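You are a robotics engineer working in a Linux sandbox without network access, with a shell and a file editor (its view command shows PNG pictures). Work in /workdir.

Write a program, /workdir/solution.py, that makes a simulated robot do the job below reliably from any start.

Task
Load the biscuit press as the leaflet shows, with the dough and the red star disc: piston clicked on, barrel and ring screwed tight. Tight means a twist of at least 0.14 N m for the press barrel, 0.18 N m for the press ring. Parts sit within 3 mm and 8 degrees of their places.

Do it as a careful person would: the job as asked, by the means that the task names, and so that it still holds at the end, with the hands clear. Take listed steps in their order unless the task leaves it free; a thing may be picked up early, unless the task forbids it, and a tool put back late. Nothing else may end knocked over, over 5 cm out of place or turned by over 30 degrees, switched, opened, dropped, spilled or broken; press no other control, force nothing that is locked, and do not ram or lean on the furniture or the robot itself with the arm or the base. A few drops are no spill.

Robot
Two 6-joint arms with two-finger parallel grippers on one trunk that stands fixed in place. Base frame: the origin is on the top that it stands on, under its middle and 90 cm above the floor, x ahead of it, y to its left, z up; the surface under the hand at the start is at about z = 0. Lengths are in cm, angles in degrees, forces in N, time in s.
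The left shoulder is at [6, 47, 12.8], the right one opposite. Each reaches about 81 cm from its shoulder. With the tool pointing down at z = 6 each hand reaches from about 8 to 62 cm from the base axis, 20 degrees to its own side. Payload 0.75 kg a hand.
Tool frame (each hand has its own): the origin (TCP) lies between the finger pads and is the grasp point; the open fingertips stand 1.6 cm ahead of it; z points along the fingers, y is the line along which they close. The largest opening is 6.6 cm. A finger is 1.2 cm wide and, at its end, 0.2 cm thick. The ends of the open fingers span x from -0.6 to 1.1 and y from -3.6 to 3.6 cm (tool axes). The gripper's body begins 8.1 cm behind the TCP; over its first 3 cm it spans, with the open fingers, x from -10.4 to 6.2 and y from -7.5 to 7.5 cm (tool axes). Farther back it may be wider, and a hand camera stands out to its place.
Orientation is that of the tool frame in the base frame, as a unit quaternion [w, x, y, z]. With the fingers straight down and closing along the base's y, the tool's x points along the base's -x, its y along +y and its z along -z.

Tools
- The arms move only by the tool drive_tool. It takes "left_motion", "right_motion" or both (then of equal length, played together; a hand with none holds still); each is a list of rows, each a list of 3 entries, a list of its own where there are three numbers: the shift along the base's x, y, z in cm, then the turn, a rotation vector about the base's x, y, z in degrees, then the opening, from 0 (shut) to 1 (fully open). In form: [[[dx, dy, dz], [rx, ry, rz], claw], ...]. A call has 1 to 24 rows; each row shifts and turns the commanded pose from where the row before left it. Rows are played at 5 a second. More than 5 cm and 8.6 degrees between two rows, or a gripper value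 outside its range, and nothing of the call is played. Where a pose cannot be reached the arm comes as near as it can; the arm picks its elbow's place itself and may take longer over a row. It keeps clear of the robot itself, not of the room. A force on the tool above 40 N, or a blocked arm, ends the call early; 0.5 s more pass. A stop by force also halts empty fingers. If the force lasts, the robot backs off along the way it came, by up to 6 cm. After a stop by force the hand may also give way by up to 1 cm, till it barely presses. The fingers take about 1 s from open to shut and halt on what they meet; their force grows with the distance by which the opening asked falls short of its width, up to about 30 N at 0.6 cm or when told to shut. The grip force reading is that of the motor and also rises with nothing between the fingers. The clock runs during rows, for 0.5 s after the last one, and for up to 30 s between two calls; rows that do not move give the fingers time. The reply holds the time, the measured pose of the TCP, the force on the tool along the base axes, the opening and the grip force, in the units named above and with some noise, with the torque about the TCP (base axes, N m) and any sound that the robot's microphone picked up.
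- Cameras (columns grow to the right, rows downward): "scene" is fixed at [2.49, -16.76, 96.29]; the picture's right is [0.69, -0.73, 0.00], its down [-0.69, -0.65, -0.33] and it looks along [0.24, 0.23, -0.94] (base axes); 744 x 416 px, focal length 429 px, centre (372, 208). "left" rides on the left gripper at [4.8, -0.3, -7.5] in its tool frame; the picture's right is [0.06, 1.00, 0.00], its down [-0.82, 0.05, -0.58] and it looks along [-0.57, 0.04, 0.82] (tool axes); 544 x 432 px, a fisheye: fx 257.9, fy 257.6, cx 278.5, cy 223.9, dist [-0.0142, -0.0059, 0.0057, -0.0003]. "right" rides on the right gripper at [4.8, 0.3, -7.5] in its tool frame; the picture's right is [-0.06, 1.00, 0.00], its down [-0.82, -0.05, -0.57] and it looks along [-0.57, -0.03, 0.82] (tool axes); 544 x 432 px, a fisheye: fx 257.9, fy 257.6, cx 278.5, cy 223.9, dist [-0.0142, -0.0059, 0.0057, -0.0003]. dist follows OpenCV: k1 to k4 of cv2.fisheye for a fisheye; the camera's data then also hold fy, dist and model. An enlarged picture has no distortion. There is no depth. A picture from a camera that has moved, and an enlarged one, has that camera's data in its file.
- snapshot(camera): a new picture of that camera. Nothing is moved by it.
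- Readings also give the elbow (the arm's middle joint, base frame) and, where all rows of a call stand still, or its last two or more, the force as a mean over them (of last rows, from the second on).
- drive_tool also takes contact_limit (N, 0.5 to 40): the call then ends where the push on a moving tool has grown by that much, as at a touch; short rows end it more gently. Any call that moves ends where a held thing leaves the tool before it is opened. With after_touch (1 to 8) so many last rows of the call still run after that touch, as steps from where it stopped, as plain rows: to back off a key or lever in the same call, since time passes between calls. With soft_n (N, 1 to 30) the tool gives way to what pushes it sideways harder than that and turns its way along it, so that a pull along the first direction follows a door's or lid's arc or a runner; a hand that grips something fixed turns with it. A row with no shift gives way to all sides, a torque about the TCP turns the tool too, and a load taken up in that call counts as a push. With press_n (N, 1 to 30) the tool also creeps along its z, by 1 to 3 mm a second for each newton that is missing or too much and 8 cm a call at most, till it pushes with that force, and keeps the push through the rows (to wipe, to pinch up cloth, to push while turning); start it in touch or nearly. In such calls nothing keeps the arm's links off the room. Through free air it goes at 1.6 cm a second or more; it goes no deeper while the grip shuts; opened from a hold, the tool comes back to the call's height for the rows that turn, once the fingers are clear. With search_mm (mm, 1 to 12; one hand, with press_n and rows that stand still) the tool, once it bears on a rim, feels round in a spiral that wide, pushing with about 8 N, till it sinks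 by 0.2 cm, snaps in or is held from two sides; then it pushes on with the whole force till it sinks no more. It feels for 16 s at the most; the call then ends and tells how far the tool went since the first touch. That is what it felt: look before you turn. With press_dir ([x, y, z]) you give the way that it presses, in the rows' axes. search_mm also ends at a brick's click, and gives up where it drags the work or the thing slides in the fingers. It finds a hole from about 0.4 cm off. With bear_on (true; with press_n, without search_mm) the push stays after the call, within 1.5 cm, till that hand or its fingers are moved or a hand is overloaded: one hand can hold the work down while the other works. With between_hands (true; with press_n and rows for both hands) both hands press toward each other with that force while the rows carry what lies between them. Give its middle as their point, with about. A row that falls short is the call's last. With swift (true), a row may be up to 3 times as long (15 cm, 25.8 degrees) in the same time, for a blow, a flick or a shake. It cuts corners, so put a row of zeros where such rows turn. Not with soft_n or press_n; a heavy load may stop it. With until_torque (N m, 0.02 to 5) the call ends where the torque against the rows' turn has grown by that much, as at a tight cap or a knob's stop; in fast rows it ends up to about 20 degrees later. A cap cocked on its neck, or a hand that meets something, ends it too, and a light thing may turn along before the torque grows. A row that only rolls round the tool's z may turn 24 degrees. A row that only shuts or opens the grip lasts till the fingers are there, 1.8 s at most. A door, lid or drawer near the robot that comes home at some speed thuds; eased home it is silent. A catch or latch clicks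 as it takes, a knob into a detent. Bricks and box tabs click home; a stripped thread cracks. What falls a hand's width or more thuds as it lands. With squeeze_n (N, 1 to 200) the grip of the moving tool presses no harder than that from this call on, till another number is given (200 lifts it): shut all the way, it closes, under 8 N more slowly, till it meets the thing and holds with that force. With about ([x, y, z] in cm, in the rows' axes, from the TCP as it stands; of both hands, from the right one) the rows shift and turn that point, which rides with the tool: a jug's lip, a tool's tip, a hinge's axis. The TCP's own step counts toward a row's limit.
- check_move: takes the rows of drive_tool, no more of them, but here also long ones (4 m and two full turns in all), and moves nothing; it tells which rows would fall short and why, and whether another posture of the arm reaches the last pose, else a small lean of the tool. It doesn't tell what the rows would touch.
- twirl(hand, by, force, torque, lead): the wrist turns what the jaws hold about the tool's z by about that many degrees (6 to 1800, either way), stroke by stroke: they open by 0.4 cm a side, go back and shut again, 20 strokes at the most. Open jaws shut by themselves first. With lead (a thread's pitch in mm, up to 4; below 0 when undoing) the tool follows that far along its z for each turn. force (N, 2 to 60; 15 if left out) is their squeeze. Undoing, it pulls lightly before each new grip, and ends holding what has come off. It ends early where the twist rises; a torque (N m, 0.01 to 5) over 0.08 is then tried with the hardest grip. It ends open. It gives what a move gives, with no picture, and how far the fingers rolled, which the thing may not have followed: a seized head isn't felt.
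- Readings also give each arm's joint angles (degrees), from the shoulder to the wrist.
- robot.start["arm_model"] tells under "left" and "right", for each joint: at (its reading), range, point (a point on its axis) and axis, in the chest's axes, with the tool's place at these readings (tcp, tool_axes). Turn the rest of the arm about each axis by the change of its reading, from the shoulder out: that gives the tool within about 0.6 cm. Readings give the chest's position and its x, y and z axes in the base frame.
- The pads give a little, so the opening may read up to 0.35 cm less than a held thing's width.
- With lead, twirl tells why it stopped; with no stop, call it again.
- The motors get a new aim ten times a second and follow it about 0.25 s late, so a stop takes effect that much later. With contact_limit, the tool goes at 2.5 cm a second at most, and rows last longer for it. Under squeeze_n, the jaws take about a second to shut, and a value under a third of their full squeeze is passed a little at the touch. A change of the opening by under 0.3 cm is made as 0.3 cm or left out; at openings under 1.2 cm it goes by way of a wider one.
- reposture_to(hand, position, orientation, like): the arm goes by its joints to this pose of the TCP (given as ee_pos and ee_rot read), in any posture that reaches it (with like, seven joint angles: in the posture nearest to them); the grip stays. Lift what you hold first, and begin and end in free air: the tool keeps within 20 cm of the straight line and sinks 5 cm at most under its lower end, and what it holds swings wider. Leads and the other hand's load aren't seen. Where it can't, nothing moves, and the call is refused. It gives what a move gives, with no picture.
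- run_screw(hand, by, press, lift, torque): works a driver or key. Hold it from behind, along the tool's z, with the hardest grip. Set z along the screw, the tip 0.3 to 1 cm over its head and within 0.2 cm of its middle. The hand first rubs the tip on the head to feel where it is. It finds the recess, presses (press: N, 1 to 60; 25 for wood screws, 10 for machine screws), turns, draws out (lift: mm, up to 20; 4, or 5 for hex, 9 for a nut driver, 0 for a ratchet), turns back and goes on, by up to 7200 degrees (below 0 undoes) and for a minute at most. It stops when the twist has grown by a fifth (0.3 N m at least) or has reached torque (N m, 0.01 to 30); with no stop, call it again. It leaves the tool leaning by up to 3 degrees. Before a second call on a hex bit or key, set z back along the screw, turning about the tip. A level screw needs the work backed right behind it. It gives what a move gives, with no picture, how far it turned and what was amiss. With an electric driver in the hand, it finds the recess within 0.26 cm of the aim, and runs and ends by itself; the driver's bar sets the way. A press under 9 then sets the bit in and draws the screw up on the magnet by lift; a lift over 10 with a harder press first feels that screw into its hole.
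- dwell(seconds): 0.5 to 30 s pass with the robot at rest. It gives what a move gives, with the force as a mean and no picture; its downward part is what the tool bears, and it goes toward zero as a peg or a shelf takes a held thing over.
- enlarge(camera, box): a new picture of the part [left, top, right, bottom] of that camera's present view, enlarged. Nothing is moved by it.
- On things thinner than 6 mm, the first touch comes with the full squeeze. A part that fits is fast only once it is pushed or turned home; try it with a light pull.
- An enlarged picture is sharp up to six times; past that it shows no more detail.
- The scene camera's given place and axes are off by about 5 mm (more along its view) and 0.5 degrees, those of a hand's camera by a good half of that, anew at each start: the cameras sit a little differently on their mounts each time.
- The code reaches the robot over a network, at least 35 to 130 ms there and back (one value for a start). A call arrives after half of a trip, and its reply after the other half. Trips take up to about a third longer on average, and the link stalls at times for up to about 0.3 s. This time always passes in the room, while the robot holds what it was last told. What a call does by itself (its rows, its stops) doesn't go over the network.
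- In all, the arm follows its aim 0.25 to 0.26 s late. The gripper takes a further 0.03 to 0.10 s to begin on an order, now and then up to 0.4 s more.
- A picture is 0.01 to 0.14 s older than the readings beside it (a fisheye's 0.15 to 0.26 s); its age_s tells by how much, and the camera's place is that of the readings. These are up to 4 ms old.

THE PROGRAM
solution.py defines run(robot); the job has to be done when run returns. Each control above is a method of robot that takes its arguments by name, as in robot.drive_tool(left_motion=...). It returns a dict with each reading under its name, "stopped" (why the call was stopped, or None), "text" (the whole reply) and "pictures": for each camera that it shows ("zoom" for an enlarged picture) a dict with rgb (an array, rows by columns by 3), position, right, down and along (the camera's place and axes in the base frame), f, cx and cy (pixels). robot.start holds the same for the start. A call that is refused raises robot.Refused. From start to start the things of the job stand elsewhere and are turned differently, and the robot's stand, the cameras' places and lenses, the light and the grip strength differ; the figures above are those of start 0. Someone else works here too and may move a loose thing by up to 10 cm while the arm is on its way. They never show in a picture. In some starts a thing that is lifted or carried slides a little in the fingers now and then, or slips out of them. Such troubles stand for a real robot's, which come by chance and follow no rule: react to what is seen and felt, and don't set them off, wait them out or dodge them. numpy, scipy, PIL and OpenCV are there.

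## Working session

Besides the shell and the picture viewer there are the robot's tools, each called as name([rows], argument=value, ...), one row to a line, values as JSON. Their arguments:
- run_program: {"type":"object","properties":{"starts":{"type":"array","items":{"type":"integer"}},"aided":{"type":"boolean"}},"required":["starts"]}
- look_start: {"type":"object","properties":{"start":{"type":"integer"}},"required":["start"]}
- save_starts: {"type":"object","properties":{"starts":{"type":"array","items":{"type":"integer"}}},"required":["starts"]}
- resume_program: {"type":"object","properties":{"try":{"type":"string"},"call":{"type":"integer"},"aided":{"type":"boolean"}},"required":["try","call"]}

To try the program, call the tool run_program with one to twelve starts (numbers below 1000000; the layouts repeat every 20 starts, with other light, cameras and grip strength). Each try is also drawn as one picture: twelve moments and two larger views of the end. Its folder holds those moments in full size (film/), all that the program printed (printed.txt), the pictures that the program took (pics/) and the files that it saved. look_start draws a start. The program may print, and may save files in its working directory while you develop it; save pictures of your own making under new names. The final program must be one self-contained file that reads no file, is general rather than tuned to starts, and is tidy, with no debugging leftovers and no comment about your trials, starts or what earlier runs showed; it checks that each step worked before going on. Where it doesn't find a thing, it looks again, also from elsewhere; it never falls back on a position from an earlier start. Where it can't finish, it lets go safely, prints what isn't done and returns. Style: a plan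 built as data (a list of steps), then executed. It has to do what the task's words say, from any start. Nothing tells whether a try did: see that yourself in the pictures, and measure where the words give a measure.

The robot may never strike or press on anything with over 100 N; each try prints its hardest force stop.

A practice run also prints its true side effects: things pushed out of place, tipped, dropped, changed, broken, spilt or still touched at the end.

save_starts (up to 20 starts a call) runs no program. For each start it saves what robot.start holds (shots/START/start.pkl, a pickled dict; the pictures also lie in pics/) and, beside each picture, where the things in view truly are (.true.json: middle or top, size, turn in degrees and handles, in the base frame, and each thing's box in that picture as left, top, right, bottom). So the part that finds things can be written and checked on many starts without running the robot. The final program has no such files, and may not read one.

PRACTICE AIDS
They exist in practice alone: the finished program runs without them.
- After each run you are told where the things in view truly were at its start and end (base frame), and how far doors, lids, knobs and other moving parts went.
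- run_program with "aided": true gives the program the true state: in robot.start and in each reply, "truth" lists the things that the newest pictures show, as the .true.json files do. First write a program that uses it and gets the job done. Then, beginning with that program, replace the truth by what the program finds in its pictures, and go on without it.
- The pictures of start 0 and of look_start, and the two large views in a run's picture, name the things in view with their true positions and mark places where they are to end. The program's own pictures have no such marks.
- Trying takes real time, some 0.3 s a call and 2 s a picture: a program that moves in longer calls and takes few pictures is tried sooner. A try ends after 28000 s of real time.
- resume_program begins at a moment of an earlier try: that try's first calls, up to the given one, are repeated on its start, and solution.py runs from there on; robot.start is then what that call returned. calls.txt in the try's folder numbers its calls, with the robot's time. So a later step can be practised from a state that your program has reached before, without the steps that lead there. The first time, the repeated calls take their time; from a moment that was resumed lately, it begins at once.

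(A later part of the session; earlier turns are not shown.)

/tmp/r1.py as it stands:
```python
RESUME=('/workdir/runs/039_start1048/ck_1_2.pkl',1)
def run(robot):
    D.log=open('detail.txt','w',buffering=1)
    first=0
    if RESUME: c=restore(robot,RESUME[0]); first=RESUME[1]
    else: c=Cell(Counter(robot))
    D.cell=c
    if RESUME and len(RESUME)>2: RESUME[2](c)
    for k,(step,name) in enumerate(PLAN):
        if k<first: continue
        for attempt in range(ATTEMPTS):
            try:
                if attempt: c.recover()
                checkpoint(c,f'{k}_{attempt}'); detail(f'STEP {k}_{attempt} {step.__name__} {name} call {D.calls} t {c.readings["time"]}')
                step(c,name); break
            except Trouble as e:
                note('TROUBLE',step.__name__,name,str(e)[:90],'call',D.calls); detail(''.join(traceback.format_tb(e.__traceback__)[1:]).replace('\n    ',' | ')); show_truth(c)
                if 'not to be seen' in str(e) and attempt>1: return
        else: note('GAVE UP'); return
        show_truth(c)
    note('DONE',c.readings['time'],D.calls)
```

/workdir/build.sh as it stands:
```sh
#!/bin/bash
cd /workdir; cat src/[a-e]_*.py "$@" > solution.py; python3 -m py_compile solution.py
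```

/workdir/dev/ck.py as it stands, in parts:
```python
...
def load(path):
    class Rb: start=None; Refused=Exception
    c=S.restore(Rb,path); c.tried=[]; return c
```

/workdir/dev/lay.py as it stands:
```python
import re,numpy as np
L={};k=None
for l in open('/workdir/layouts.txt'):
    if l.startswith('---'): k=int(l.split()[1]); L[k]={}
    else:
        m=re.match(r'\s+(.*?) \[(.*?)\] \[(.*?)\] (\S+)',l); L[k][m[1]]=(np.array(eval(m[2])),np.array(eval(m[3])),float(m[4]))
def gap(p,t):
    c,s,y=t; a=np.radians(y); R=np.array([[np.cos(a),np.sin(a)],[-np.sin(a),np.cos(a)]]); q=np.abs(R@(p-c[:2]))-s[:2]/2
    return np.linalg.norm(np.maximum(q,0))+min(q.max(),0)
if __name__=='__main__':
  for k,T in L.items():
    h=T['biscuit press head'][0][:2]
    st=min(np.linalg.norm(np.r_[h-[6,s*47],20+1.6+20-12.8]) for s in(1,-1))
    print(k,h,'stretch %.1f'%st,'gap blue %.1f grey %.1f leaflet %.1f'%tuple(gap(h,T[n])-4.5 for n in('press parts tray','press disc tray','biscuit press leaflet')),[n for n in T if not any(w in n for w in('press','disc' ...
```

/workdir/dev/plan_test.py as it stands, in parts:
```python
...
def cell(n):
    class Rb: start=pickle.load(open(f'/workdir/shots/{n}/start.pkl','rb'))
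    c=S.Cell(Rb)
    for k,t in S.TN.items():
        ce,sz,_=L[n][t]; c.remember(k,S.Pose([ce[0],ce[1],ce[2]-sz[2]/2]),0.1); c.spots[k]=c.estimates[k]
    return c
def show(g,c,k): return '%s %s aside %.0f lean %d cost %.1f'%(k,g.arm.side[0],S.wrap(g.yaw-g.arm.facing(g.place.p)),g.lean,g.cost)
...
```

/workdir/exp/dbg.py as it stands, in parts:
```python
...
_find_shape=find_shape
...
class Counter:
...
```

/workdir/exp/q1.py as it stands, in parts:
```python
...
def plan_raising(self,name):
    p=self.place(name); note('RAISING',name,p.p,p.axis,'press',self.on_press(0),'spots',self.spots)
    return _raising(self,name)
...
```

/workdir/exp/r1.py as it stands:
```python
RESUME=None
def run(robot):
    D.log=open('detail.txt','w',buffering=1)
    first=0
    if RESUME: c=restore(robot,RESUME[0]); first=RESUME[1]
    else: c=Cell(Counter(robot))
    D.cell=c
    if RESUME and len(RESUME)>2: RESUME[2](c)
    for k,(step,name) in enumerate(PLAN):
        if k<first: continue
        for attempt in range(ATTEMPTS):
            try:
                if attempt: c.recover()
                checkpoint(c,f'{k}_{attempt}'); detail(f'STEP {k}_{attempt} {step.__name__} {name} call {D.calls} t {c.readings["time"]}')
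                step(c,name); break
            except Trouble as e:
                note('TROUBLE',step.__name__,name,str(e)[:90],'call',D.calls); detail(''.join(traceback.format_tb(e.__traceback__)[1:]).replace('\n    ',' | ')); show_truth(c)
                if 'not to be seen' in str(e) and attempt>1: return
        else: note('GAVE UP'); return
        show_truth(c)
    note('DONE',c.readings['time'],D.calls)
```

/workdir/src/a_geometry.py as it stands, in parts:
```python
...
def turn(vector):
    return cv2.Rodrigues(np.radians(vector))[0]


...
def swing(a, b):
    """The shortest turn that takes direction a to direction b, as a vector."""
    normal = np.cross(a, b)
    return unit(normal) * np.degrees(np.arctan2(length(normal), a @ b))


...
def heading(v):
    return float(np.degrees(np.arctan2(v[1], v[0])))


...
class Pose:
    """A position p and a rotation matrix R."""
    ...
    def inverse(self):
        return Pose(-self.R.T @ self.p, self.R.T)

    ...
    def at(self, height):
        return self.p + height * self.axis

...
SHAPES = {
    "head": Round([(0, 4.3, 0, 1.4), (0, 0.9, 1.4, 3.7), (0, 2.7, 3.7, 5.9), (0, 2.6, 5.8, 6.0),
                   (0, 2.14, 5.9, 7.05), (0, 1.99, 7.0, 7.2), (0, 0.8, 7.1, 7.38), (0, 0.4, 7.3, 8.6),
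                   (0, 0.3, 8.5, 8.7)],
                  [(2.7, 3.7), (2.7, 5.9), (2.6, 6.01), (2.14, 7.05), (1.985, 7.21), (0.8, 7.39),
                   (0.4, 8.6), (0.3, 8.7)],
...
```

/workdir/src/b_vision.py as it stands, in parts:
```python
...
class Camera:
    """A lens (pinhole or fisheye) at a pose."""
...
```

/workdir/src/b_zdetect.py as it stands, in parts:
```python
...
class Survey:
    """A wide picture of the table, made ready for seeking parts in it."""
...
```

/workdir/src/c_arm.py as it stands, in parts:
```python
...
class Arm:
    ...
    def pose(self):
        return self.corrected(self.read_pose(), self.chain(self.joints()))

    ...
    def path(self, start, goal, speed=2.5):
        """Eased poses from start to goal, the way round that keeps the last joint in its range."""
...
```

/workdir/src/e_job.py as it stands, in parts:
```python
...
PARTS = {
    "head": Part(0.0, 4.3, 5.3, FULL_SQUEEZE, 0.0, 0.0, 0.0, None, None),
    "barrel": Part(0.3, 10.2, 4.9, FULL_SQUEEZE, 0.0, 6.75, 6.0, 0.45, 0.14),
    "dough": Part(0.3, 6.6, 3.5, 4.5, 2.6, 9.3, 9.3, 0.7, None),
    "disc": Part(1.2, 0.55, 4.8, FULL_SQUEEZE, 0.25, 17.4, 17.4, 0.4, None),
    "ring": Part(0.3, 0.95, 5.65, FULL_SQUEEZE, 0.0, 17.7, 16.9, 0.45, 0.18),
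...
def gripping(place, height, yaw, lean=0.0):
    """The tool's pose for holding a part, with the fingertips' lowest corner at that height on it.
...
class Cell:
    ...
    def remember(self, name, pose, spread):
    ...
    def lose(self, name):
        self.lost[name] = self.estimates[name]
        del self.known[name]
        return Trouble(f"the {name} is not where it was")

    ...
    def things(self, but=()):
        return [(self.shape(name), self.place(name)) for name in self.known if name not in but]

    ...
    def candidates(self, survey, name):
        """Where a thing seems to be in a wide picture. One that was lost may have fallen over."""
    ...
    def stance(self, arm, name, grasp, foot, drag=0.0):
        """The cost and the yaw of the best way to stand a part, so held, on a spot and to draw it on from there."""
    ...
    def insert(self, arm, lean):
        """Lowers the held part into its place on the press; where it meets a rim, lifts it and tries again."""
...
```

```bash
cd /workdir && cat > dev/why2.py <<'E'
import sys,json,cv2; sys.path.insert(0,'/workdir/dev')
from plan_test import *
def cam(n):
    d=json.load(open(f'/workdir/runs/049_start4015/pics/{n}.json')); d['rgb']=cv2.imread(f'/workdir/runs/049_start4015/pics/{n}.png')[...,::-1].copy(); return S.Camera(d)
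c=cell(15)
for k in('piston','barrel'): del c.known[k]; c.fitted[k]=S.PARTS[k].seat
c.remember('head',S.Pose([31.2,-8.5,0]),.1); c.lose('dough')
sv=S.Survey(cam('435_right'),c.things())
for g,z in c.candidates(sv,'dough'):
    f=S._find_shape(cam('437_zoom'),S.SHAPES['dough'],[g],0.8,[.8,.8,.4,8,8,8])
    print('cand',g.p,g.axis,z,'->',f.pose.p,f.pose.axis,'mid',f.pose.at(3.9),'heading %.0f'%S.heading(f.pose.axis),f.match)
    c.remember('dough',f.pose,.1); t=time.time()
    try: print(show(c.plan_raising('dough'),c,'dough'),time.time()-t)
    except S.Trouble as e: print(e,time.time()-t)
import numpy as np
for dx in(0,1,2):
  row=[]
  for hd in range(-30,61,10):
    ax=np.array([np.cos(np.radians(hd)),np.sin(np.radians(hd)),0])
    c.remember('dough',S.Pose(np.array([41.5+dx,-11.5,2.0])-3.9*ax,S.turn(S.swing(S.UP,ax))),.1)
    try: g=c.plan_raising('dough'); row.append('%d:%d/%.0f'%(hd,g.lean,g.cost))
    except S.Trouble: row.append('%d:none'%hd)
  print(dx,*row)
E
cd /tmp && python3 /workdir/dev/why2.py
```

```text
cand [ 38.25 -14.12   2.5 ] [ 0.94  0.34 -0.03] 2.5 -> [ 38.32 -14.04   1.24] [ 0.94  0.33 -0.  ] mid [ 42.   -12.74   1.23] heading 20 0.8168614943505322
RAISING dough [ 38.32 -14.04   1.24] [ 0.94  0.33 -0.  ] press [31.2 -8.5  0. ] spots {'piston': array([29.3, 10.4,  0.4]), 'ring': array([28.3, 18.8,  0.4]), 'barrel': array([38.2, 14.1,  0.4]), 'head': array([30.5, -8.6,  0. ]), 'disc': array([ 26. , -23.2,   1.4]), 'dough': array([ 36. , -23.2,   0.4])}
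dough r aside -26 lean 90 cost 33.4 0.7415740489959717
cand [ 38.24 -14.09   2.5 ] [ 0.94  0.33 -0.03] 2.5 -> [ 38.32 -14.04   1.24] [ 0.94  0.33 -0.  ] mid [ 42.   -12.74   1.23] heading 20 0.816902964720406
RAISING dough [ 38.32 -14.04   1.24] [ 0.94  0.33 -0.  ] press [31.2 -8.5  0. ] spots {'piston': array([29.3, 10.4,  0.4]), 'ring': array([28.3, 18.8,  0.4]), 'barrel': array([38.2, 14.1,  0.4]), 'head': array([30.5, -8.6,  0. ]), 'disc': array([ 26. , -23.2,   1.4]), 'dough': array([ 36. , -23.2,   0.4])}
dough r aside -26 lean 90 cost 33.4 1.204951286315918
RAISING dough [38.12 -9.55  2.  ] [ 0.87 -0.5  -0.  ] press [31.2 -8.5  0. ] spots {'piston': array([29.3, 10.4,  0.4]), 'ring': array([28.3, 18.8,  0.4]), 'barrel': array([38.2, 14.1,  0.4]), 'head': array([30.5, -8.6,  0. ]), 'disc': array([ 26. , -23.2,   1.4]), 'dough': array([ 36. , -23.2,   0.4])}
RAISING dough [ 37.84 -10.17   2.  ] [ 0.94 -0.34 -0.  ] press [31.2 -8.5  0. ] spots {'piston': array([29.3, 10.4,  0.4]), 'ring': array([28.3, 18.8,  0.4]), 'barrel': array([38.2, 14.1,  0.4]), 'head': array([30.5, -8.6,  0. ]), 'disc': array([ 26. , -23.2,   1.4]), 'dough': array([ 36. , -23.2,   0.4])}
RAISING dough [ 37.66 -10.82   2.  ] [ 0.98 -0.17 -0.  ] press [31.2 -8.5  0. ] spots {'piston': array([29.3, 10.4,  0.4]), 'ring': array([28.3, 18.8,  0.4]), 'barrel': array([38.2, 14.1,  0.4]), 'head': array([30.5, -8.6,  0. ]), 'disc': array([ 26. , -23.2,   1.4]), 'dough': array([ 36. , -23.2,   0.4])}
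RAISING dough [ 37.6 -11.5   2. ] [1. 0. 0.] press [31.2 -8.5  0. ] spots {'piston': array([29.3, 10.4,  0.4]), 'ring': array([28.3, 18.8,  0.4]), 'barrel': array([38.2, 14.1,  0.4]), 'head': array([30.5, -8.6,  0. ]), 'disc': array([ 26. , -23.2,   1.4]), 'dough': array([ 36. , -23.2,   0.4])}
RAISING dough [ 37.66 -12.18   2.  ] [ 0.98  0.17 -0.  ] press [31.2 -8.5  0. ] spots {'piston': array([29.3, 10.4,  0.4]), 'ring': array([28.3, 18.8,  0.4]), 'barrel': array([38.2, 14.1,  0.4]), 'head': array([30.5, -8.6,  0. ]), 'disc': array([ 26. , -23.2,   1.4]), 'dough': array([ 36. , -23.2,   0.4])}
RAISING dough [ 37.84 -12.83   2.  ] [ 0.94  0.34 -0.  ] press [31.2 -8.5  0. ] spots {'piston': array([29.3, 10.4,  0.4]), 'ring': array([28.3, 18.8,  0.4]), 'barrel': array([38.2, 14.1,  0.4]), 'head': array([30.5, -8.6,  0. ]), 'disc': array([ 26. , -23.2,   1.4]), 'dough': array([ 36. , -23.2,   0.4])}
RAISING dough [ 38.12 -13.45   2.  ] [ 0.87  0.5  -0.  ] press [31.2 -8.5  0. ] spots {'piston': array([29.3, 10.4,  0.4]), 'ring': array([28.3, 18.8,  0.4]), 'barrel': array([38.2, 14.1,  0.4]), 'head': array([30.5, -8.6,  0. ]), 'disc': array([ 26. , -23.2,   1.4]), 'dough': array([ 36. , -23.2,   0.4])}
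RAISING dough [ 38.51 -14.01   2.  ] [ 0.77  0.64 -0.  ] press [31.2 -8.5  0. ] spots {'piston': array([29.3, 10.4,  0.4]), 'ring': array([28.3, 18.8,  0.4]), 'barrel': array([38.2, 14.1,  0.4]), 'head': array([30.5, -8.6,  0. ]), 'disc': array([ 26. , -23.2,   1.4]), 'dough': array([ 36. , -23.2,   0.4])}
RAISING dough [ 38.99 -14.49   2.  ] [0.64 0.77 0.  ] press [31.2 -8.5  0. ] spots {'piston': array([29.3, 10.4,  0.4]), 'ring': array([28.3, 18.8,  0.4]), 'barrel': array([38.2, 14.1,  0.4]), 'head': array([30.5, -8.6,  0. ]), 'disc': array([ 26. , -23.2,   1.4]), 'dough': array([ 36. , -23.2,   0.4])}
RAISING dough [ 39.55 -14.88   2.  ] [ 0.5   0.87 -0.  ] press [31.2 -8.5  0. ] spots {'piston': array([29.3, 10.4,  0.4]), 'ring': array([28.3, 18.8,  0.4]), 'barrel': array([38.2, 14.1,  0.4]), 'head': array([30.5, -8.6,  0. ]), 'disc': array([ 26. , -23.2,   1.4]), 'dough': array([ 36. , -23.2,   0.4])}
0 -30:80/25 -20:80/26 -10:80/27 0:90/28 10:90/30 20:90/33 30:90/33 40:63/17 50:63/17 60:63/13
RAISING dough [39.12 -9.55  2.  ] [ 0.87 -0.5  -0.  ] press [31.2 -8.5  0. ] spots {'piston': array([29.3, 10.4,  0.4]), 'ring': array([28.3, 18.8,  0.4]), 'barrel': array([38.2, 14.1,  0.4]), 'head': array([30.5, -8.6,  0. ]), 'disc': array([ 26. , -23.2,   1.4]), 'dough': array([ 36. , -23.2,   0.4])}
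RAISING dough [ 38.84 -10.17   2.  ] [ 0.94 -0.34 -0.  ] press [31.2 -8.5  0. ] spots {'piston': array([29.3, 10.4,  0.4]), 'ring': array([28.3, 18.8,  0.4]), 'barrel': array([38.2, 14.1,  0.4]), 'head': array([30.5, -8.6,  0. ]), 'disc': array([ 26. , -23.2,   1.4]), 'dough': array([ 36. , -23.2,   0.4])}
RAISING dough [ 38.66 -10.82   2.  ] [ 0.98 -0.17 -0.  ] press [31.2 -8.5  0. ] spots {'piston': array([29.3, 10.4,  0.4]), 'ring': array([28.3, 18.8,  0.4]), 'barrel': array([38.2, 14.1,  0.4]), 'head': array([30.5, -8.6,  0. ]), 'disc': array([ 26. , -23.2,   1.4]), 'dough': array([ 36. , -23.2,   0.4])}
RAISING dough [ 38.6 -11.5   2. ] [1. 0. 0.] press [31.2 -8.5  0. ] spots {'piston': array([29.3, 10.4,  0.4]), 'ring': array([28.3, 18.8,  0.4]), 'barrel': array([38.2, 14.1,  0.4]), 'head': array([30.5, -8.6,  0. ]), 'disc': array([ 26. , -23.2,   1.4]), 'dough': array([ 36. , -23.2,   0.4])}
RAISING dough [ 38.66 -12.18   2.  ] [ 0.98  0.17 -0.  ] press [31.2 -8.5  0. ] spots {'piston': array([29.3, 10.4,  0.4]), 'ring': array([28.3, 18.8,  0.4]), 'barrel': array([38.2, 14.1,  0.4]), 'head': array([30.5, -8.6,  0. ]), 'disc': array([ 26. , -23.2,   1.4]), 'dough': array([ 36. , -23.2,   0.4])}
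RAISING dough [ 38.84 -12.83   2.  ] [ 0.94  0.34 -0.  ] press [31.2 -8.5  0. ] spots {'piston': array([29.3, 10.4,  0.4]), 'ring': array([28.3, 18.8,  0.4]), 'barrel': array([38.2, 14.1,  0.4]), 'head': array([30.5, -8.6,  0. ]), 'disc': array([ 26. , -23.2,   1.4]), 'dough': array([ 36. , -23.2,   0.4])}
RAISING dough [ 39.12 -13.45   2.  ] [ 0.87  0.5  -0.  ] press [31.2 -8.5  0. ] spots {'piston': array([29.3, 10.4,  0.4]), 'ring': array([28.3, 18.8,  0.4]), 'barrel': array([38.2, 14.1,  0.4]), 'head': array([30.5, -8.6,  0. ]), 'disc': array([ 26. , -23.2,   1.4]), 'dough': array([ 36. , -23.2,   0.4])}
RAISING dough [ 39.51 -14.01   2.  ] [ 0.77  0.64 -0.  ] press [31.2 -8.5  0. ] spots {'piston': array([29.3, 10.4,  0.4]), 'ring': array([28.3, 18.8,  0.4]), 'barrel': array([38.2, 14.1,  0.4]), 'head': array([30.5, -8.6,  0. ]), 'disc': array([ 26. , -23.2,   1.4]), 'dough': array([ 36. , -23.2,   0.4])}
RAISING dough [ 39.99 -14.49   2.  ] [0.64 0.77 0.  ] press [31.2 -8.5  0. ] spots {'piston': array([29.3, 10.4,  0.4]), 'ring': array([28.3, 18.8,  0.4]), 'barrel': array([38.2, 14.1,  0.4]), 'head': array([30.5, -8.6,  0. ]), 'disc': array([ 26. , -23.2,   1.4]), 'dough': array([ 36. , -23.2,   0.4])}
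RAISING dough [ 40.55 -14.88   2.  ] [ 0.5   0.87 -0.  ] press [31.2 -8.5  0. ] spots {'piston': array([29.3, 10.4,  0.4]), 'ring': array([28.3, 18.8,  0.4]), 'barrel': array([38.2, 14.1,  0.4]), 'head': array([30.5, -8.6,  0. ]), 'disc': array([ 26. , -23.2,   1.4]), 'dough': array([ 36. , -23.2,   0.4])}
1 -30:80/26 -20:80/28 -10:80/29 0:80/21 10:80/21 20:90/26 30:90/39 40:63/16 50:63/15 60:63/12
RAISING dough [40.12 -9.55  2.  ] [ 0.87 -0.5  -0.  ] press [31.2 -8.5  0. ] spots {'piston': array([29.3, 10.4,  0.4]), 'ring': array([28.3, 18.8,  0.4]), 'barrel': array([38.2, 14.1,  0.4]), 'head': array([30.5, -8.6,  0. ]), 'disc': array([ 26. , -23.2,   1.4]), 'dough': array([ 36. , -23.2,   0.4])}
RAISING dough [ 39.84 -10.17   2.  ] [ 0.94 -0.34 -0.  ] press [31.2 -8.5  0. ] spots {'piston': array([29.3, 10.4,  0.4]), 'ring': array([28.3, 18.8,  0.4]), 'barrel': array([38.2, 14.1,  0.4]), 'head': array([30.5, -8.6,  0. ]), 'disc': array([ 26. , -23.2,   1.4]), 'dough': array([ 36. , -23.2,   0.4])}
RAISING dough [ 39.66 -10.82   2.  ] [ 0.98 -0.17 -0.  ] press [31.2 -8.5  0. ] spots {'piston': array([29.3, 10.4,  0.4]), 'ring': array([28.3, 18.8,  0.4]), 'barrel': array([38.2, 14.1,  0.4]), 'head': array([30.5, -8.6,  0. ]), 'disc': array([ 26. , -23.2,   1.4]), 'dough': array([ 36. , -23.2,   0.4])}
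RAISING dough [ 39.6 -11.5   2. ] [1. 0. 0.] press [31.2 -8.5  0. ] spots {'piston': array([29.3, 10.4,  0.4]), 'ring': array([28.3, 18.8,  0.4]), 'barrel': array([38.2, 14.1,  0.4]), 'head': array([30.5, -8.6,  0. ]), 'disc': array([ 26. , -23.2,   1.4]), 'dough': array([ 36. , -23.2,   0.4])}
RAISING dough [ 39.66 -12.18   2.  ] [ 0.98  0.17 -0.  ] press [31.2 -8.5  0. ] spots {'piston': array([29.3, 10.4,  0.4]), 'ring': array([28.3, 18.8,  0.4]), 'barrel': array([38.2, 14.1,  0.4]), 'head': array([30.5, -8.6,  0. ]), 'disc': array([ 26. , -23.2,   1.4]), 'dough': array([ 36. , -23.2,   0.4])}
RAISING dough [ 39.84 -12.83   2.  ] [ 0.94  0.34 -0.  ] press [31.2 -8.5  0. ] spots {'piston': array([29.3, 10.4,  0.4]), 'ring': array([28.3, 18.8,  0.4]), 'barrel': array([38.2, 14.1,  0.4]), 'head': array([30.5, -8.6,  0. ]), 'disc': array([ 26. , -23.2,   1.4]), 'dough': array([ 36. , -23.2,   0.4])}
RAISING dough [ 40.12 -13.45   2.  ] [ 0.87  0.5  -0.  ] press [31.2 -8.5  0. ] spots {'piston': array([29.3, 10.4,  0.4]), 'ring': array([28.3, 18.8,  0.4]), 'barrel': array([38.2, 14.1,  0.4]), 'head': array([30.5, -8.6,  0. ]), 'disc': array([ 26. , -23.2,   1.4]), 'dough': array([ 36. , -23.2,   0.4])}
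RAISING dough [ 40.51 -14.01   2.  ] [ 0.77  0.64 -0.  ] press [31.2 -8.5  0. ] spots {'piston': array([29.3, 10.4,  0.4]), 'ring': array([28.3, 18.8,  0.4]), 'barrel': array([38.2, 14.1,  0.4]), 'head': array([30.5, -8.6,  0. ]), 'disc': array([ 26. , -23.2,   1.4]), 'dough': array([ 36. , -23.2,   0.4])}
RAISING dough [ 40.99 -14.49   2.  ] [0.64 0.77 0.  ] press [31.2 -8.5  0. ] spots {'piston': array([29.3, 10.4,  0.4]), 'ring': array([28.3, 18.8,  0.4]), 'barrel': array([38.2, 14.1,  0.4]), 'head': array([30.5, -8.6,  0. ]), 'disc': array([ 26. , -23.2,   1.4]), 'dough': array([ 36. , -23.2,   0.4])}
RAISING dough [ 41.55 -14.88   2.  ] [ 0.5   0.87 -0.  ] press [31.2 -8.5  0. ] spots {'piston': array([29.3, 10.4,  0.4]), 'ring': array([28.3, 18.8,  0.4]), 'barrel': array([38.2, 14.1,  0.4]), 'head': array([30.5, -8.6,  0. ]), 'disc': array([ 26. , -23.2,   1.4]), 'dough': array([ 36. , -23.2,   0.4])}
2 -30:80/27 -20:80/29 -10:80/30 0:80/21 10:80/19 20:80/18 30:90/26 40:63/16 50:63/13 60:56/10
```

```bash
cd /workdir && ./build.sh exp/dbg.py exp/r1.py && cd /tmp && (python3 /workdir/dev/mc.py 100 dough:lie barrel:lie piston:flat > /tmp/mc1.txt 2>&1 & python3 /workdir/dev/mc.py 60 disc:flat ring:flat dough:flat barrel:flat disc:turn > /tmp/mc2.txt 2>&1; wait); cat /tmp/mc1.txt /tmp/mc2.txt
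```

```text
   none 14 [ 17. -10.   2.] [-0.4  0.9 -0. ] press [18.5  0.5]
dough:lie {80: 34, 63: 23, 56: 18, 70: 24, 'none': 1} cost [12. 18. 29.] 0.9s each
   none 2 [25. -2.  3.] [-0.9  0.5  0. ] press [18. -5.]
   none 18 [35. -8.  3.] [-0.6  0.8  0. ] press [25.6 -4.8]
barrel:lie {100: 39, 70: 3, 90: 21, 56: 20, 63: 12, 80: 3, 'none': 2} cost [12. 18. 23.] 0.8s each
   none 11 [ 8. -2.  1.] [0. 0. 1.] press [15.6 -3. ]
piston:flat {18: 22, 10: 37, 0: 17, 25: 10, 'none': 1, 31: 9, 43: 2, 37: 2} cost [12. 15. 18.] 0.3s each
disc:flat {43: 5, 10: 16, 37: 9, 18: 15, 0: 4, 25: 9, 31: 2} cost [10. 13. 22.] 0.5s each
ring:flat {31: 8, 18: 26, 25: 7, 37: 10, 43: 6, 0: 2, 10: 1} cost [10. 13. 15.] 0.6s each
dough:flat {18: 20, 31: 15, 37: 11, 25: 10, 10: 4} cost [11. 14. 18.] 0.4s each
barrel:flat {10: 2, 18: 42, 37: 3, 31: 5, 0: 4, 25: 4} cost [12. 14. 15.] 0.3s each
disc:turn {-37: 60} cost [12. 16. 25.] 1.3s each
```

```bash
cd /workdir && cat > dev/why3.py <<'E'
import sys; sys.path.insert(0,'/workdir/dev')
from plan_test import *
import collections
rng=np.random.default_rng(0)
c=cell(15)
for k in('piston','barrel'): del c.known[k]; c.fitted[k]=S.PARTS[k].seat
c.remember('head',S.Pose([31.2,-8.5,0]),.1)
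arm=c.arms[1]
for lean in (80,85,90):
    grasp=S.gripping(S.Pose(np.zeros(3)),6.6,0,lean).inverse()
    print(lean,[(z,round(c.stance(arm,'dough',grasp,np.array([36.3,-22.7,z]))[0],1)) for z in (0.0,0.1,0.2,0.3,0.4)])
R=collections.Counter()
for i in range(30):
    hd=20+rng.normal(0,2); ax=np.array([np.cos(np.radians(hd)),np.sin(np.radians(hd)),0])
    c.remember('head',S.Pose(np.r_[[31.2,-8.5]+rng.normal(0,.3,2),0]),.1); c.spots['dough']=np.array([36.34,-22.65,0.3])+rng.normal(0,[.3,.3,.05])
    c.remember('dough',S.Pose(np.array([41.7,-11.5,2.0])+rng.normal(0,.4,3)-3.9*ax,S.turn(S.swing(S.UP,ax))),.1)
    try: g=c.plan_raising('dough'); R[g.lean]+=1
    except S.Trouble: R['none']+=1
print(R)
E
cd /tmp && python3 /workdir/dev/why3.py
```

```text
80 [(0.0, np.float64(0.6)), (0.1, np.float64(0.6)), (0.2, np.float64(0.6)), (0.3, np.float64(0.6)), (0.4, np.float64(0.6))]
85 [(0.0, np.float64(7.5)), (0.1, np.float64(6.8)), (0.2, np.float64(6.2)), (0.3, np.float64(5.6)), (0.4, np.float64(5.0))]
90 [(0.0, np.float64(109.0)), (0.1, np.float64(108.4)), (0.2, np.float64(108.1)), (0.3, np.float64(108.1)), (0.4, np.float64(9.4))]
Counter({'none': 20, 80: 9, 90: 1})
```

```bash
cd /workdir && grep -l "ring is not tight" runs/03[3-9]*/detail.txt runs/04*/detail.txt 2>/dev/null; for f in $(grep -l "ring is not tight" runs/03[3-9]*/detail.txt runs/04*/detail.txt 2>/dev/null | head -6); do echo == $f; awk '/^STEP 11_0/{p=1} p' $f | grep "tighten ring\|^TROUBLE\|sight_on_press ring" | cut -c1-120; done; awk '$2>780' runs/049_start4017/calls.txt | grep -v drive_tool | awk '{printf "%s:%s@%d ", $1,$4,$2}'
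```

```text
runs/035_start1021/detail.txt
== runs/035_start1021/detail.txt
   sight_on_press ring -> 17.63 match 0.68 tilt 0.3
   sight_on_press ring -> 17.30 match 0.65 tilt 0.2
   sight_on_press ring -> 16.95 match 0.66 tilt 0.5
   sight_on_press ring -> 16.91 match 0.70 tilt 0.3
STEP 12_0 hold_and_tighten ring call 730 t 822.0
   sight_on_press ring -> 16.86 match 0.66 tilt 0.3
   tighten ring free 0.04 n 50 N 8.2 T 0.279
TROUBLE hold_and_tighten ring the ring is not tight call 824
STEP 12_1 hold_and_tighten ring call 834 t 940.1
   sight_on_press ring -> 16.82 match 0.65 tilt 0.2
   tighten ring free 0.04 n 6 N 8.1 T 0.238 0.275 0.370
717:enlarge@821 721:enlarge@824 722:enlarge@824 742:enlarge@846 746:reposture_to@855 748:enlarge@857 752:enlarge@862 764:enlarge@881 767:enlarge@884 768:enlarge@884 839:reposture_to@956 840:reposture_to@959 842:enlarge@961 846:enlarge@966 858:enlarge@985 863:enlarge@990 864:enlarge@990 938:reposture_to@1064 939:reposture_to@1068 941:enlarge@1070 945:enlarge@1074 957:enlarge@1094 960:enlarge@1097 961:enlarge@1097 1038:reposture_to@1174 1039:reposture_to@1177 1041:enlarge@1179 1045:enlarge@1184 1056:enlarge@1202 1058:enlarge@1204 1059:enlarge@1204 1081:dwell@1223 1082:dwell@1224 1084:dwell@1226 1085:dwell@1227 1087:dwell@1229 1088:dwell@1230 1106:reposture_to@1260 
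```

```bash
cd /workdir && awk '/^STEP 11_0/{p=1} /^STEP 12_0/{p=0} p' runs/035_start1021/detail.txt | grep "screw.bear" | tail -12 | cut -c1-130; awk '/^STEP 12_0/{p=1} p' runs/035_start1021/detail.txt | grep "tighten.bear" | awk '{for(i=1;i<=NF;i++){if($i=="roll")r=$(i+1); if($i=="N")n=$(i+1); if($i=="T")t=$(i+1)}; printf "%s/%s/%s ", r,n,t}'; echo; for f in runs/035*/detail.txt; do grep "tighten ring" $f | tr '\n' ' '; echo; done; cd runs/049_start4017/pics; ls | grep png | tail -24 | tr '\n' ' '
```

```text
      681 screw.bear r n5 t760 [15.76 -0.99 19.81] lean [0.21 0.7 ] roll -38 N 4.3 T 0.05 w 5.70 g 33
      682 screw.bear r n5 t761 [15.6  -0.92 19.76] lean [0.43 0.04] roll 2 N 5.6 T 0.03 w 5.70 g 33
      683 screw.bear r n5 t763 [15.54 -0.9  19.71] lean [-0.01 -0.52] roll 42 N 4.3 T 0.07 w 5.70 g 33
      684 screw.bear r n5 t765 [15.7  -0.92 19.69] lean [-0.52 -0.44] roll 83 N 3.7 T 0.04 w 5.70 g 33
      685 screw.bear r n5 t766 [15.73 -0.88 19.65] lean [-0.15  0.25] roll 122 N 5.9 T 0.02 w 5.70 g 33
      686 screw.bear r n5 t768 [15.81 -0.88 19.58] lean [ 0.6  -0.08] roll 162 N 7.6 T 0.01 w 5.70 g 33
      716 screw.bear r n5 t807 [15.85 -0.95 19.59] lean [-0.47 -0.1 ] roll -117 N 2.6 T 0.07 w 5.70 g 32
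      717 screw.bear r n5 t809 [15.82 -1.03 19.55] lean [-0.61  0.21] roll -77 N 7.1 T 0.05 w 5.70 g 33
      718 screw.bear r n5 t810 [15.78 -0.99 19.53] lean [0.08 0.32] roll -37 N 8.9 T 0.01 w 5.70 g 33
      719 screw.bear r n5 t812 [15.62 -0.89 19.46] lean [ 0.42 -0.06] roll 3 N 9.1 T 0.03 w 5.70 g 33
      720 screw.bear r n5 t814 [15.56 -0.84 19.44] lean [ 0.28 -0.61] roll 43 N 9.8 T 0.04 w 5.70 g 33
      721 screw.bear r n5 t815 [15.55 -0.78 19.4 ] lean [ 0.17 -0.52] roll 83 N 9.3 T 0.04 w 5.70 g 33
-157/3.8/0.06 -156/5.2/0.05 -154/8.2/0.10 -154/6.6/0.04 -153/5.8/0.04 -152/6.5/0.07 -151/8.2/0.07 -150/7.5/0.06 -148/7.4/0.03 -148/6.9/0.05 -147/8.6/0.08 -145/5.8/0.07 -145/7.5/0.07 -144/7.1/0.07 -142/7.5/0.06 -141/7.3/0.07 -140/7.9/0.07 -139/6.3/0.10 -138/7.2/0.06 -137/5.6/0.04 -136/9.9/0.05 -135/7.9/0.04 -134/5.6/0.05 -133/8.1/0.03 -132/5.8/0.03 -131/7.4/0.04 -130/7.6/0.02 -130/8.4/0.05 -128/6.5/0.05 -127/7.4/0.07 -126/6.4/0.08 -125/4.9/0.07 -124/9.1/0.05 -123/12.8/0.04 -122/7.2/0.07 -121/10.6/0.07 -120/7.7/0.08 -119/5.0/0.05 -118/9.2/0.08 -117/4.8/0.04 -116/5.2/0.03 -115/7.4/0.10 -114/5.2/0.05 -113/6.6/0.08 -112/5.6/0.10 -111/5.6/0.09 -110/6.9/0.17 -110/10.7/0.17 -109/8.7/0.18 -108/8.2/0.28 -157/-1.1/-0.04 -157/2.1/-0.06 -157/2.7/0.15 -156/5.4/0.26 -156/7.2/0.25 -155/8.1/0.41 
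STEP 12_0 hold_and_tighten ring call 838 t 869.4    tighten ring free 0.04 n 4 N 6.6 T 0.279 0.417 
STEP 12_0 hold_and_tighten ring call 626 t 689.0    tighten ring free 0.06 n 5 N 8.9 T 0.248 0.305 0.428 
STEP 12_0 hold_and_tighten ring call 663 t 730.9    tighten ring free 0.05 n 4 N 7.7 T 0.264 0.376 0.457 
STEP 12_0 hold_and_tighten ring call 730 t 822.0    tighten ring free 0.04 n 50 N 8.2 T 0.279 TROUBLE hold_and_tighten ring the ring is not tight call 824 STEP 12_1 hold_and_tighten ring call 834 t 940.1    tighten ring free 0.04 n 6 N 8.1 T 0.238 0.275 0.370 
STEP 12_0 hold_and_tighten ring call 655 t 724.1    tighten ring free 0.04 n 3 N 5.4 T 0.278 0.364 
STEP 12_0 hold_and_tighten ring call 746 t 804.8    tighten ring free 0.05 n 4 N 6.4 T 0.285 0.388 
STEP 12_0 hold_and_tighten ring call 628 t 704.7    tighten ring free 0.05 n 27 N 7.7 T 0.267 0.329 0.367 0.400 
STEP 12_0 hold_and_tighten ring call 697 t 786.4    tighten ring free 0.05 n 9 N 7.9 T 0.306 0.314 0.287 0.373 
STEP 12_0 hold_and_tighten ring call 635 t 746.7    tighten ring free 0.04 n 5 N 5.6 T 0.282 0.421 
STEP 12_0 hold_and_tighten ring call 701 t 769.5    tighten ring free 0.04 n 6 N 5.1 T 0.275 0.346 0.404 
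STEP 12_0 hold_and_tighten ring call 718 t 788.5    tighten ring free 0.05 n 39 N 7.4 T 0.291 0.342 0.351 0.444 
STEP 12_0 hold_and_tighten ring call 904 t 974.0    tighten ring free 0.05 n 7 N 7.8 T 0.323 0.337 0.437 
661_zoom.png 662_zoom.png 684_zoom.png 692_zoom.png 697_zoom.png 698_zoom.png 731_zoom.png 740_zoom.png 741_zoom.png 770_zoom.png 774_zoom.png 775_zoom.png 795_zoom.png 801_zoom.png 806_zoom.png 818_zoom.png 821_zoom.png 822_zoom.png 898_zoom.png 902_zoom.png 914_zoom.png 919_zoom.png 920_zoom.png 999_zoom.png 
```

```bash
cd /workdir; cat build.sh; diff -r src old/c10b && echo same; grep -n "RAISING_LEANS" src/*.py; grep -n "def tighten" -A60 src/e_job.py
```

```text
#!/bin/bash
cd /workdir; cat src/[a-e]_*.py "$@" > solution.py; python3 -m py_compile solution.py
same
src/e_job.py:21:RAISING_LEANS, TURNING_LEANS = (56, 63, 70, 80, 90, 100), (-25, -31, -37, -65, -90)
src/e_job.py:399:        for arm, lean in product(self.arms, RAISING_LEANS):
696:    def tighten(self, name, most=22.0, angle=4.0):
697-        """Turns on in small steps till the twist is well over what counts as tight.
698-
699-        It bears down with that force at most, and less where the pads begin to slide down the part.
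700-        """
701-        part = PARTS[name]
702-        arm, spot = self.grip_to_turn(name)
703-        lowest = arm.pose().p[2] - min(2.5, part.grip - 0.4)
704-        force, best = min(most, 15.0), 0.0
705-        for _ in range(50):
706-            height = arm.pose().p[2]
707-            arm.bear(spot, force, angle if arm.bearing() > force - 7 else 0)
708-            force = min(most, force + (1.0 if arm.pose().p[2] > height - 0.12 else -1.5))
709-            if arm.twist() - self.free_twist[name] > part.twist:
710-                best = max(best, arm.steady_twist() - self.free_twist[name])
711-            if best > 1.8 * part.twist or arm.pose().p[2] < lowest:
712-                break
713-        self.leave_press(arm)
714-        if best < part.twist + 0.06:
715-            raise Trouble(f"the {name} is not tight")
716-
717-    def hold_and_tighten(self, name):
718-        self.find_all()
719-        self.steady(next(arm for arm in self.arms if arm is not self.upright_arm()))
720-        self.tighten(name, most=7.0, angle=1.0)
721-
722-    def clear_away(self, _):
723-        for arm in sorted(self.arms, key=Arm.bent_up):
724-            arm.set_opening(arm.WIDEST)
725-            self.park(arm)
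726-
727-    def recover(self):
728-        """After trouble: sets down what is held, and gets the hands open and clear."""
729-        for arm in sorted(self.arms, key=Arm.bent_up):
730-            if self.holds(arm):
731-                self.set_down(arm, self.spots[arm.held])
732-            elif arm.bent_up():
733-                self.clear_away("hands")
734-            elif arm.claw < 1 or arm.bearing() > arm.TOUCH:
735-                if arm.held:
736-                    self.lost[arm.held] = arm.pose().p
737-                self.let_go(arm, 3)
738-
739-
740-PLAN = [
741-    (Cell.calibrate, "cameras"),
742-    (Cell.stand, "head"),
743-    (Cell.put_on, "piston"),
744-    (Cell.click, "piston"),
745-    (Cell.stand, "head"),
746-    (Cell.put_on, "barrel"),
747-    (Cell.screw, "barrel"),
748-    (Cell.tighten, "barrel"),
749-    (Cell.put_on, "dough"),
750-    (Cell.put_on, "disc"),
751-    (Cell.put_on, "ring"),
752-    (Cell.screw, "ring"),
753-    (Cell.hold_and_tighten, "ring"),
754-    (Cell.clear_away, "hands"),
755-]
756-
```

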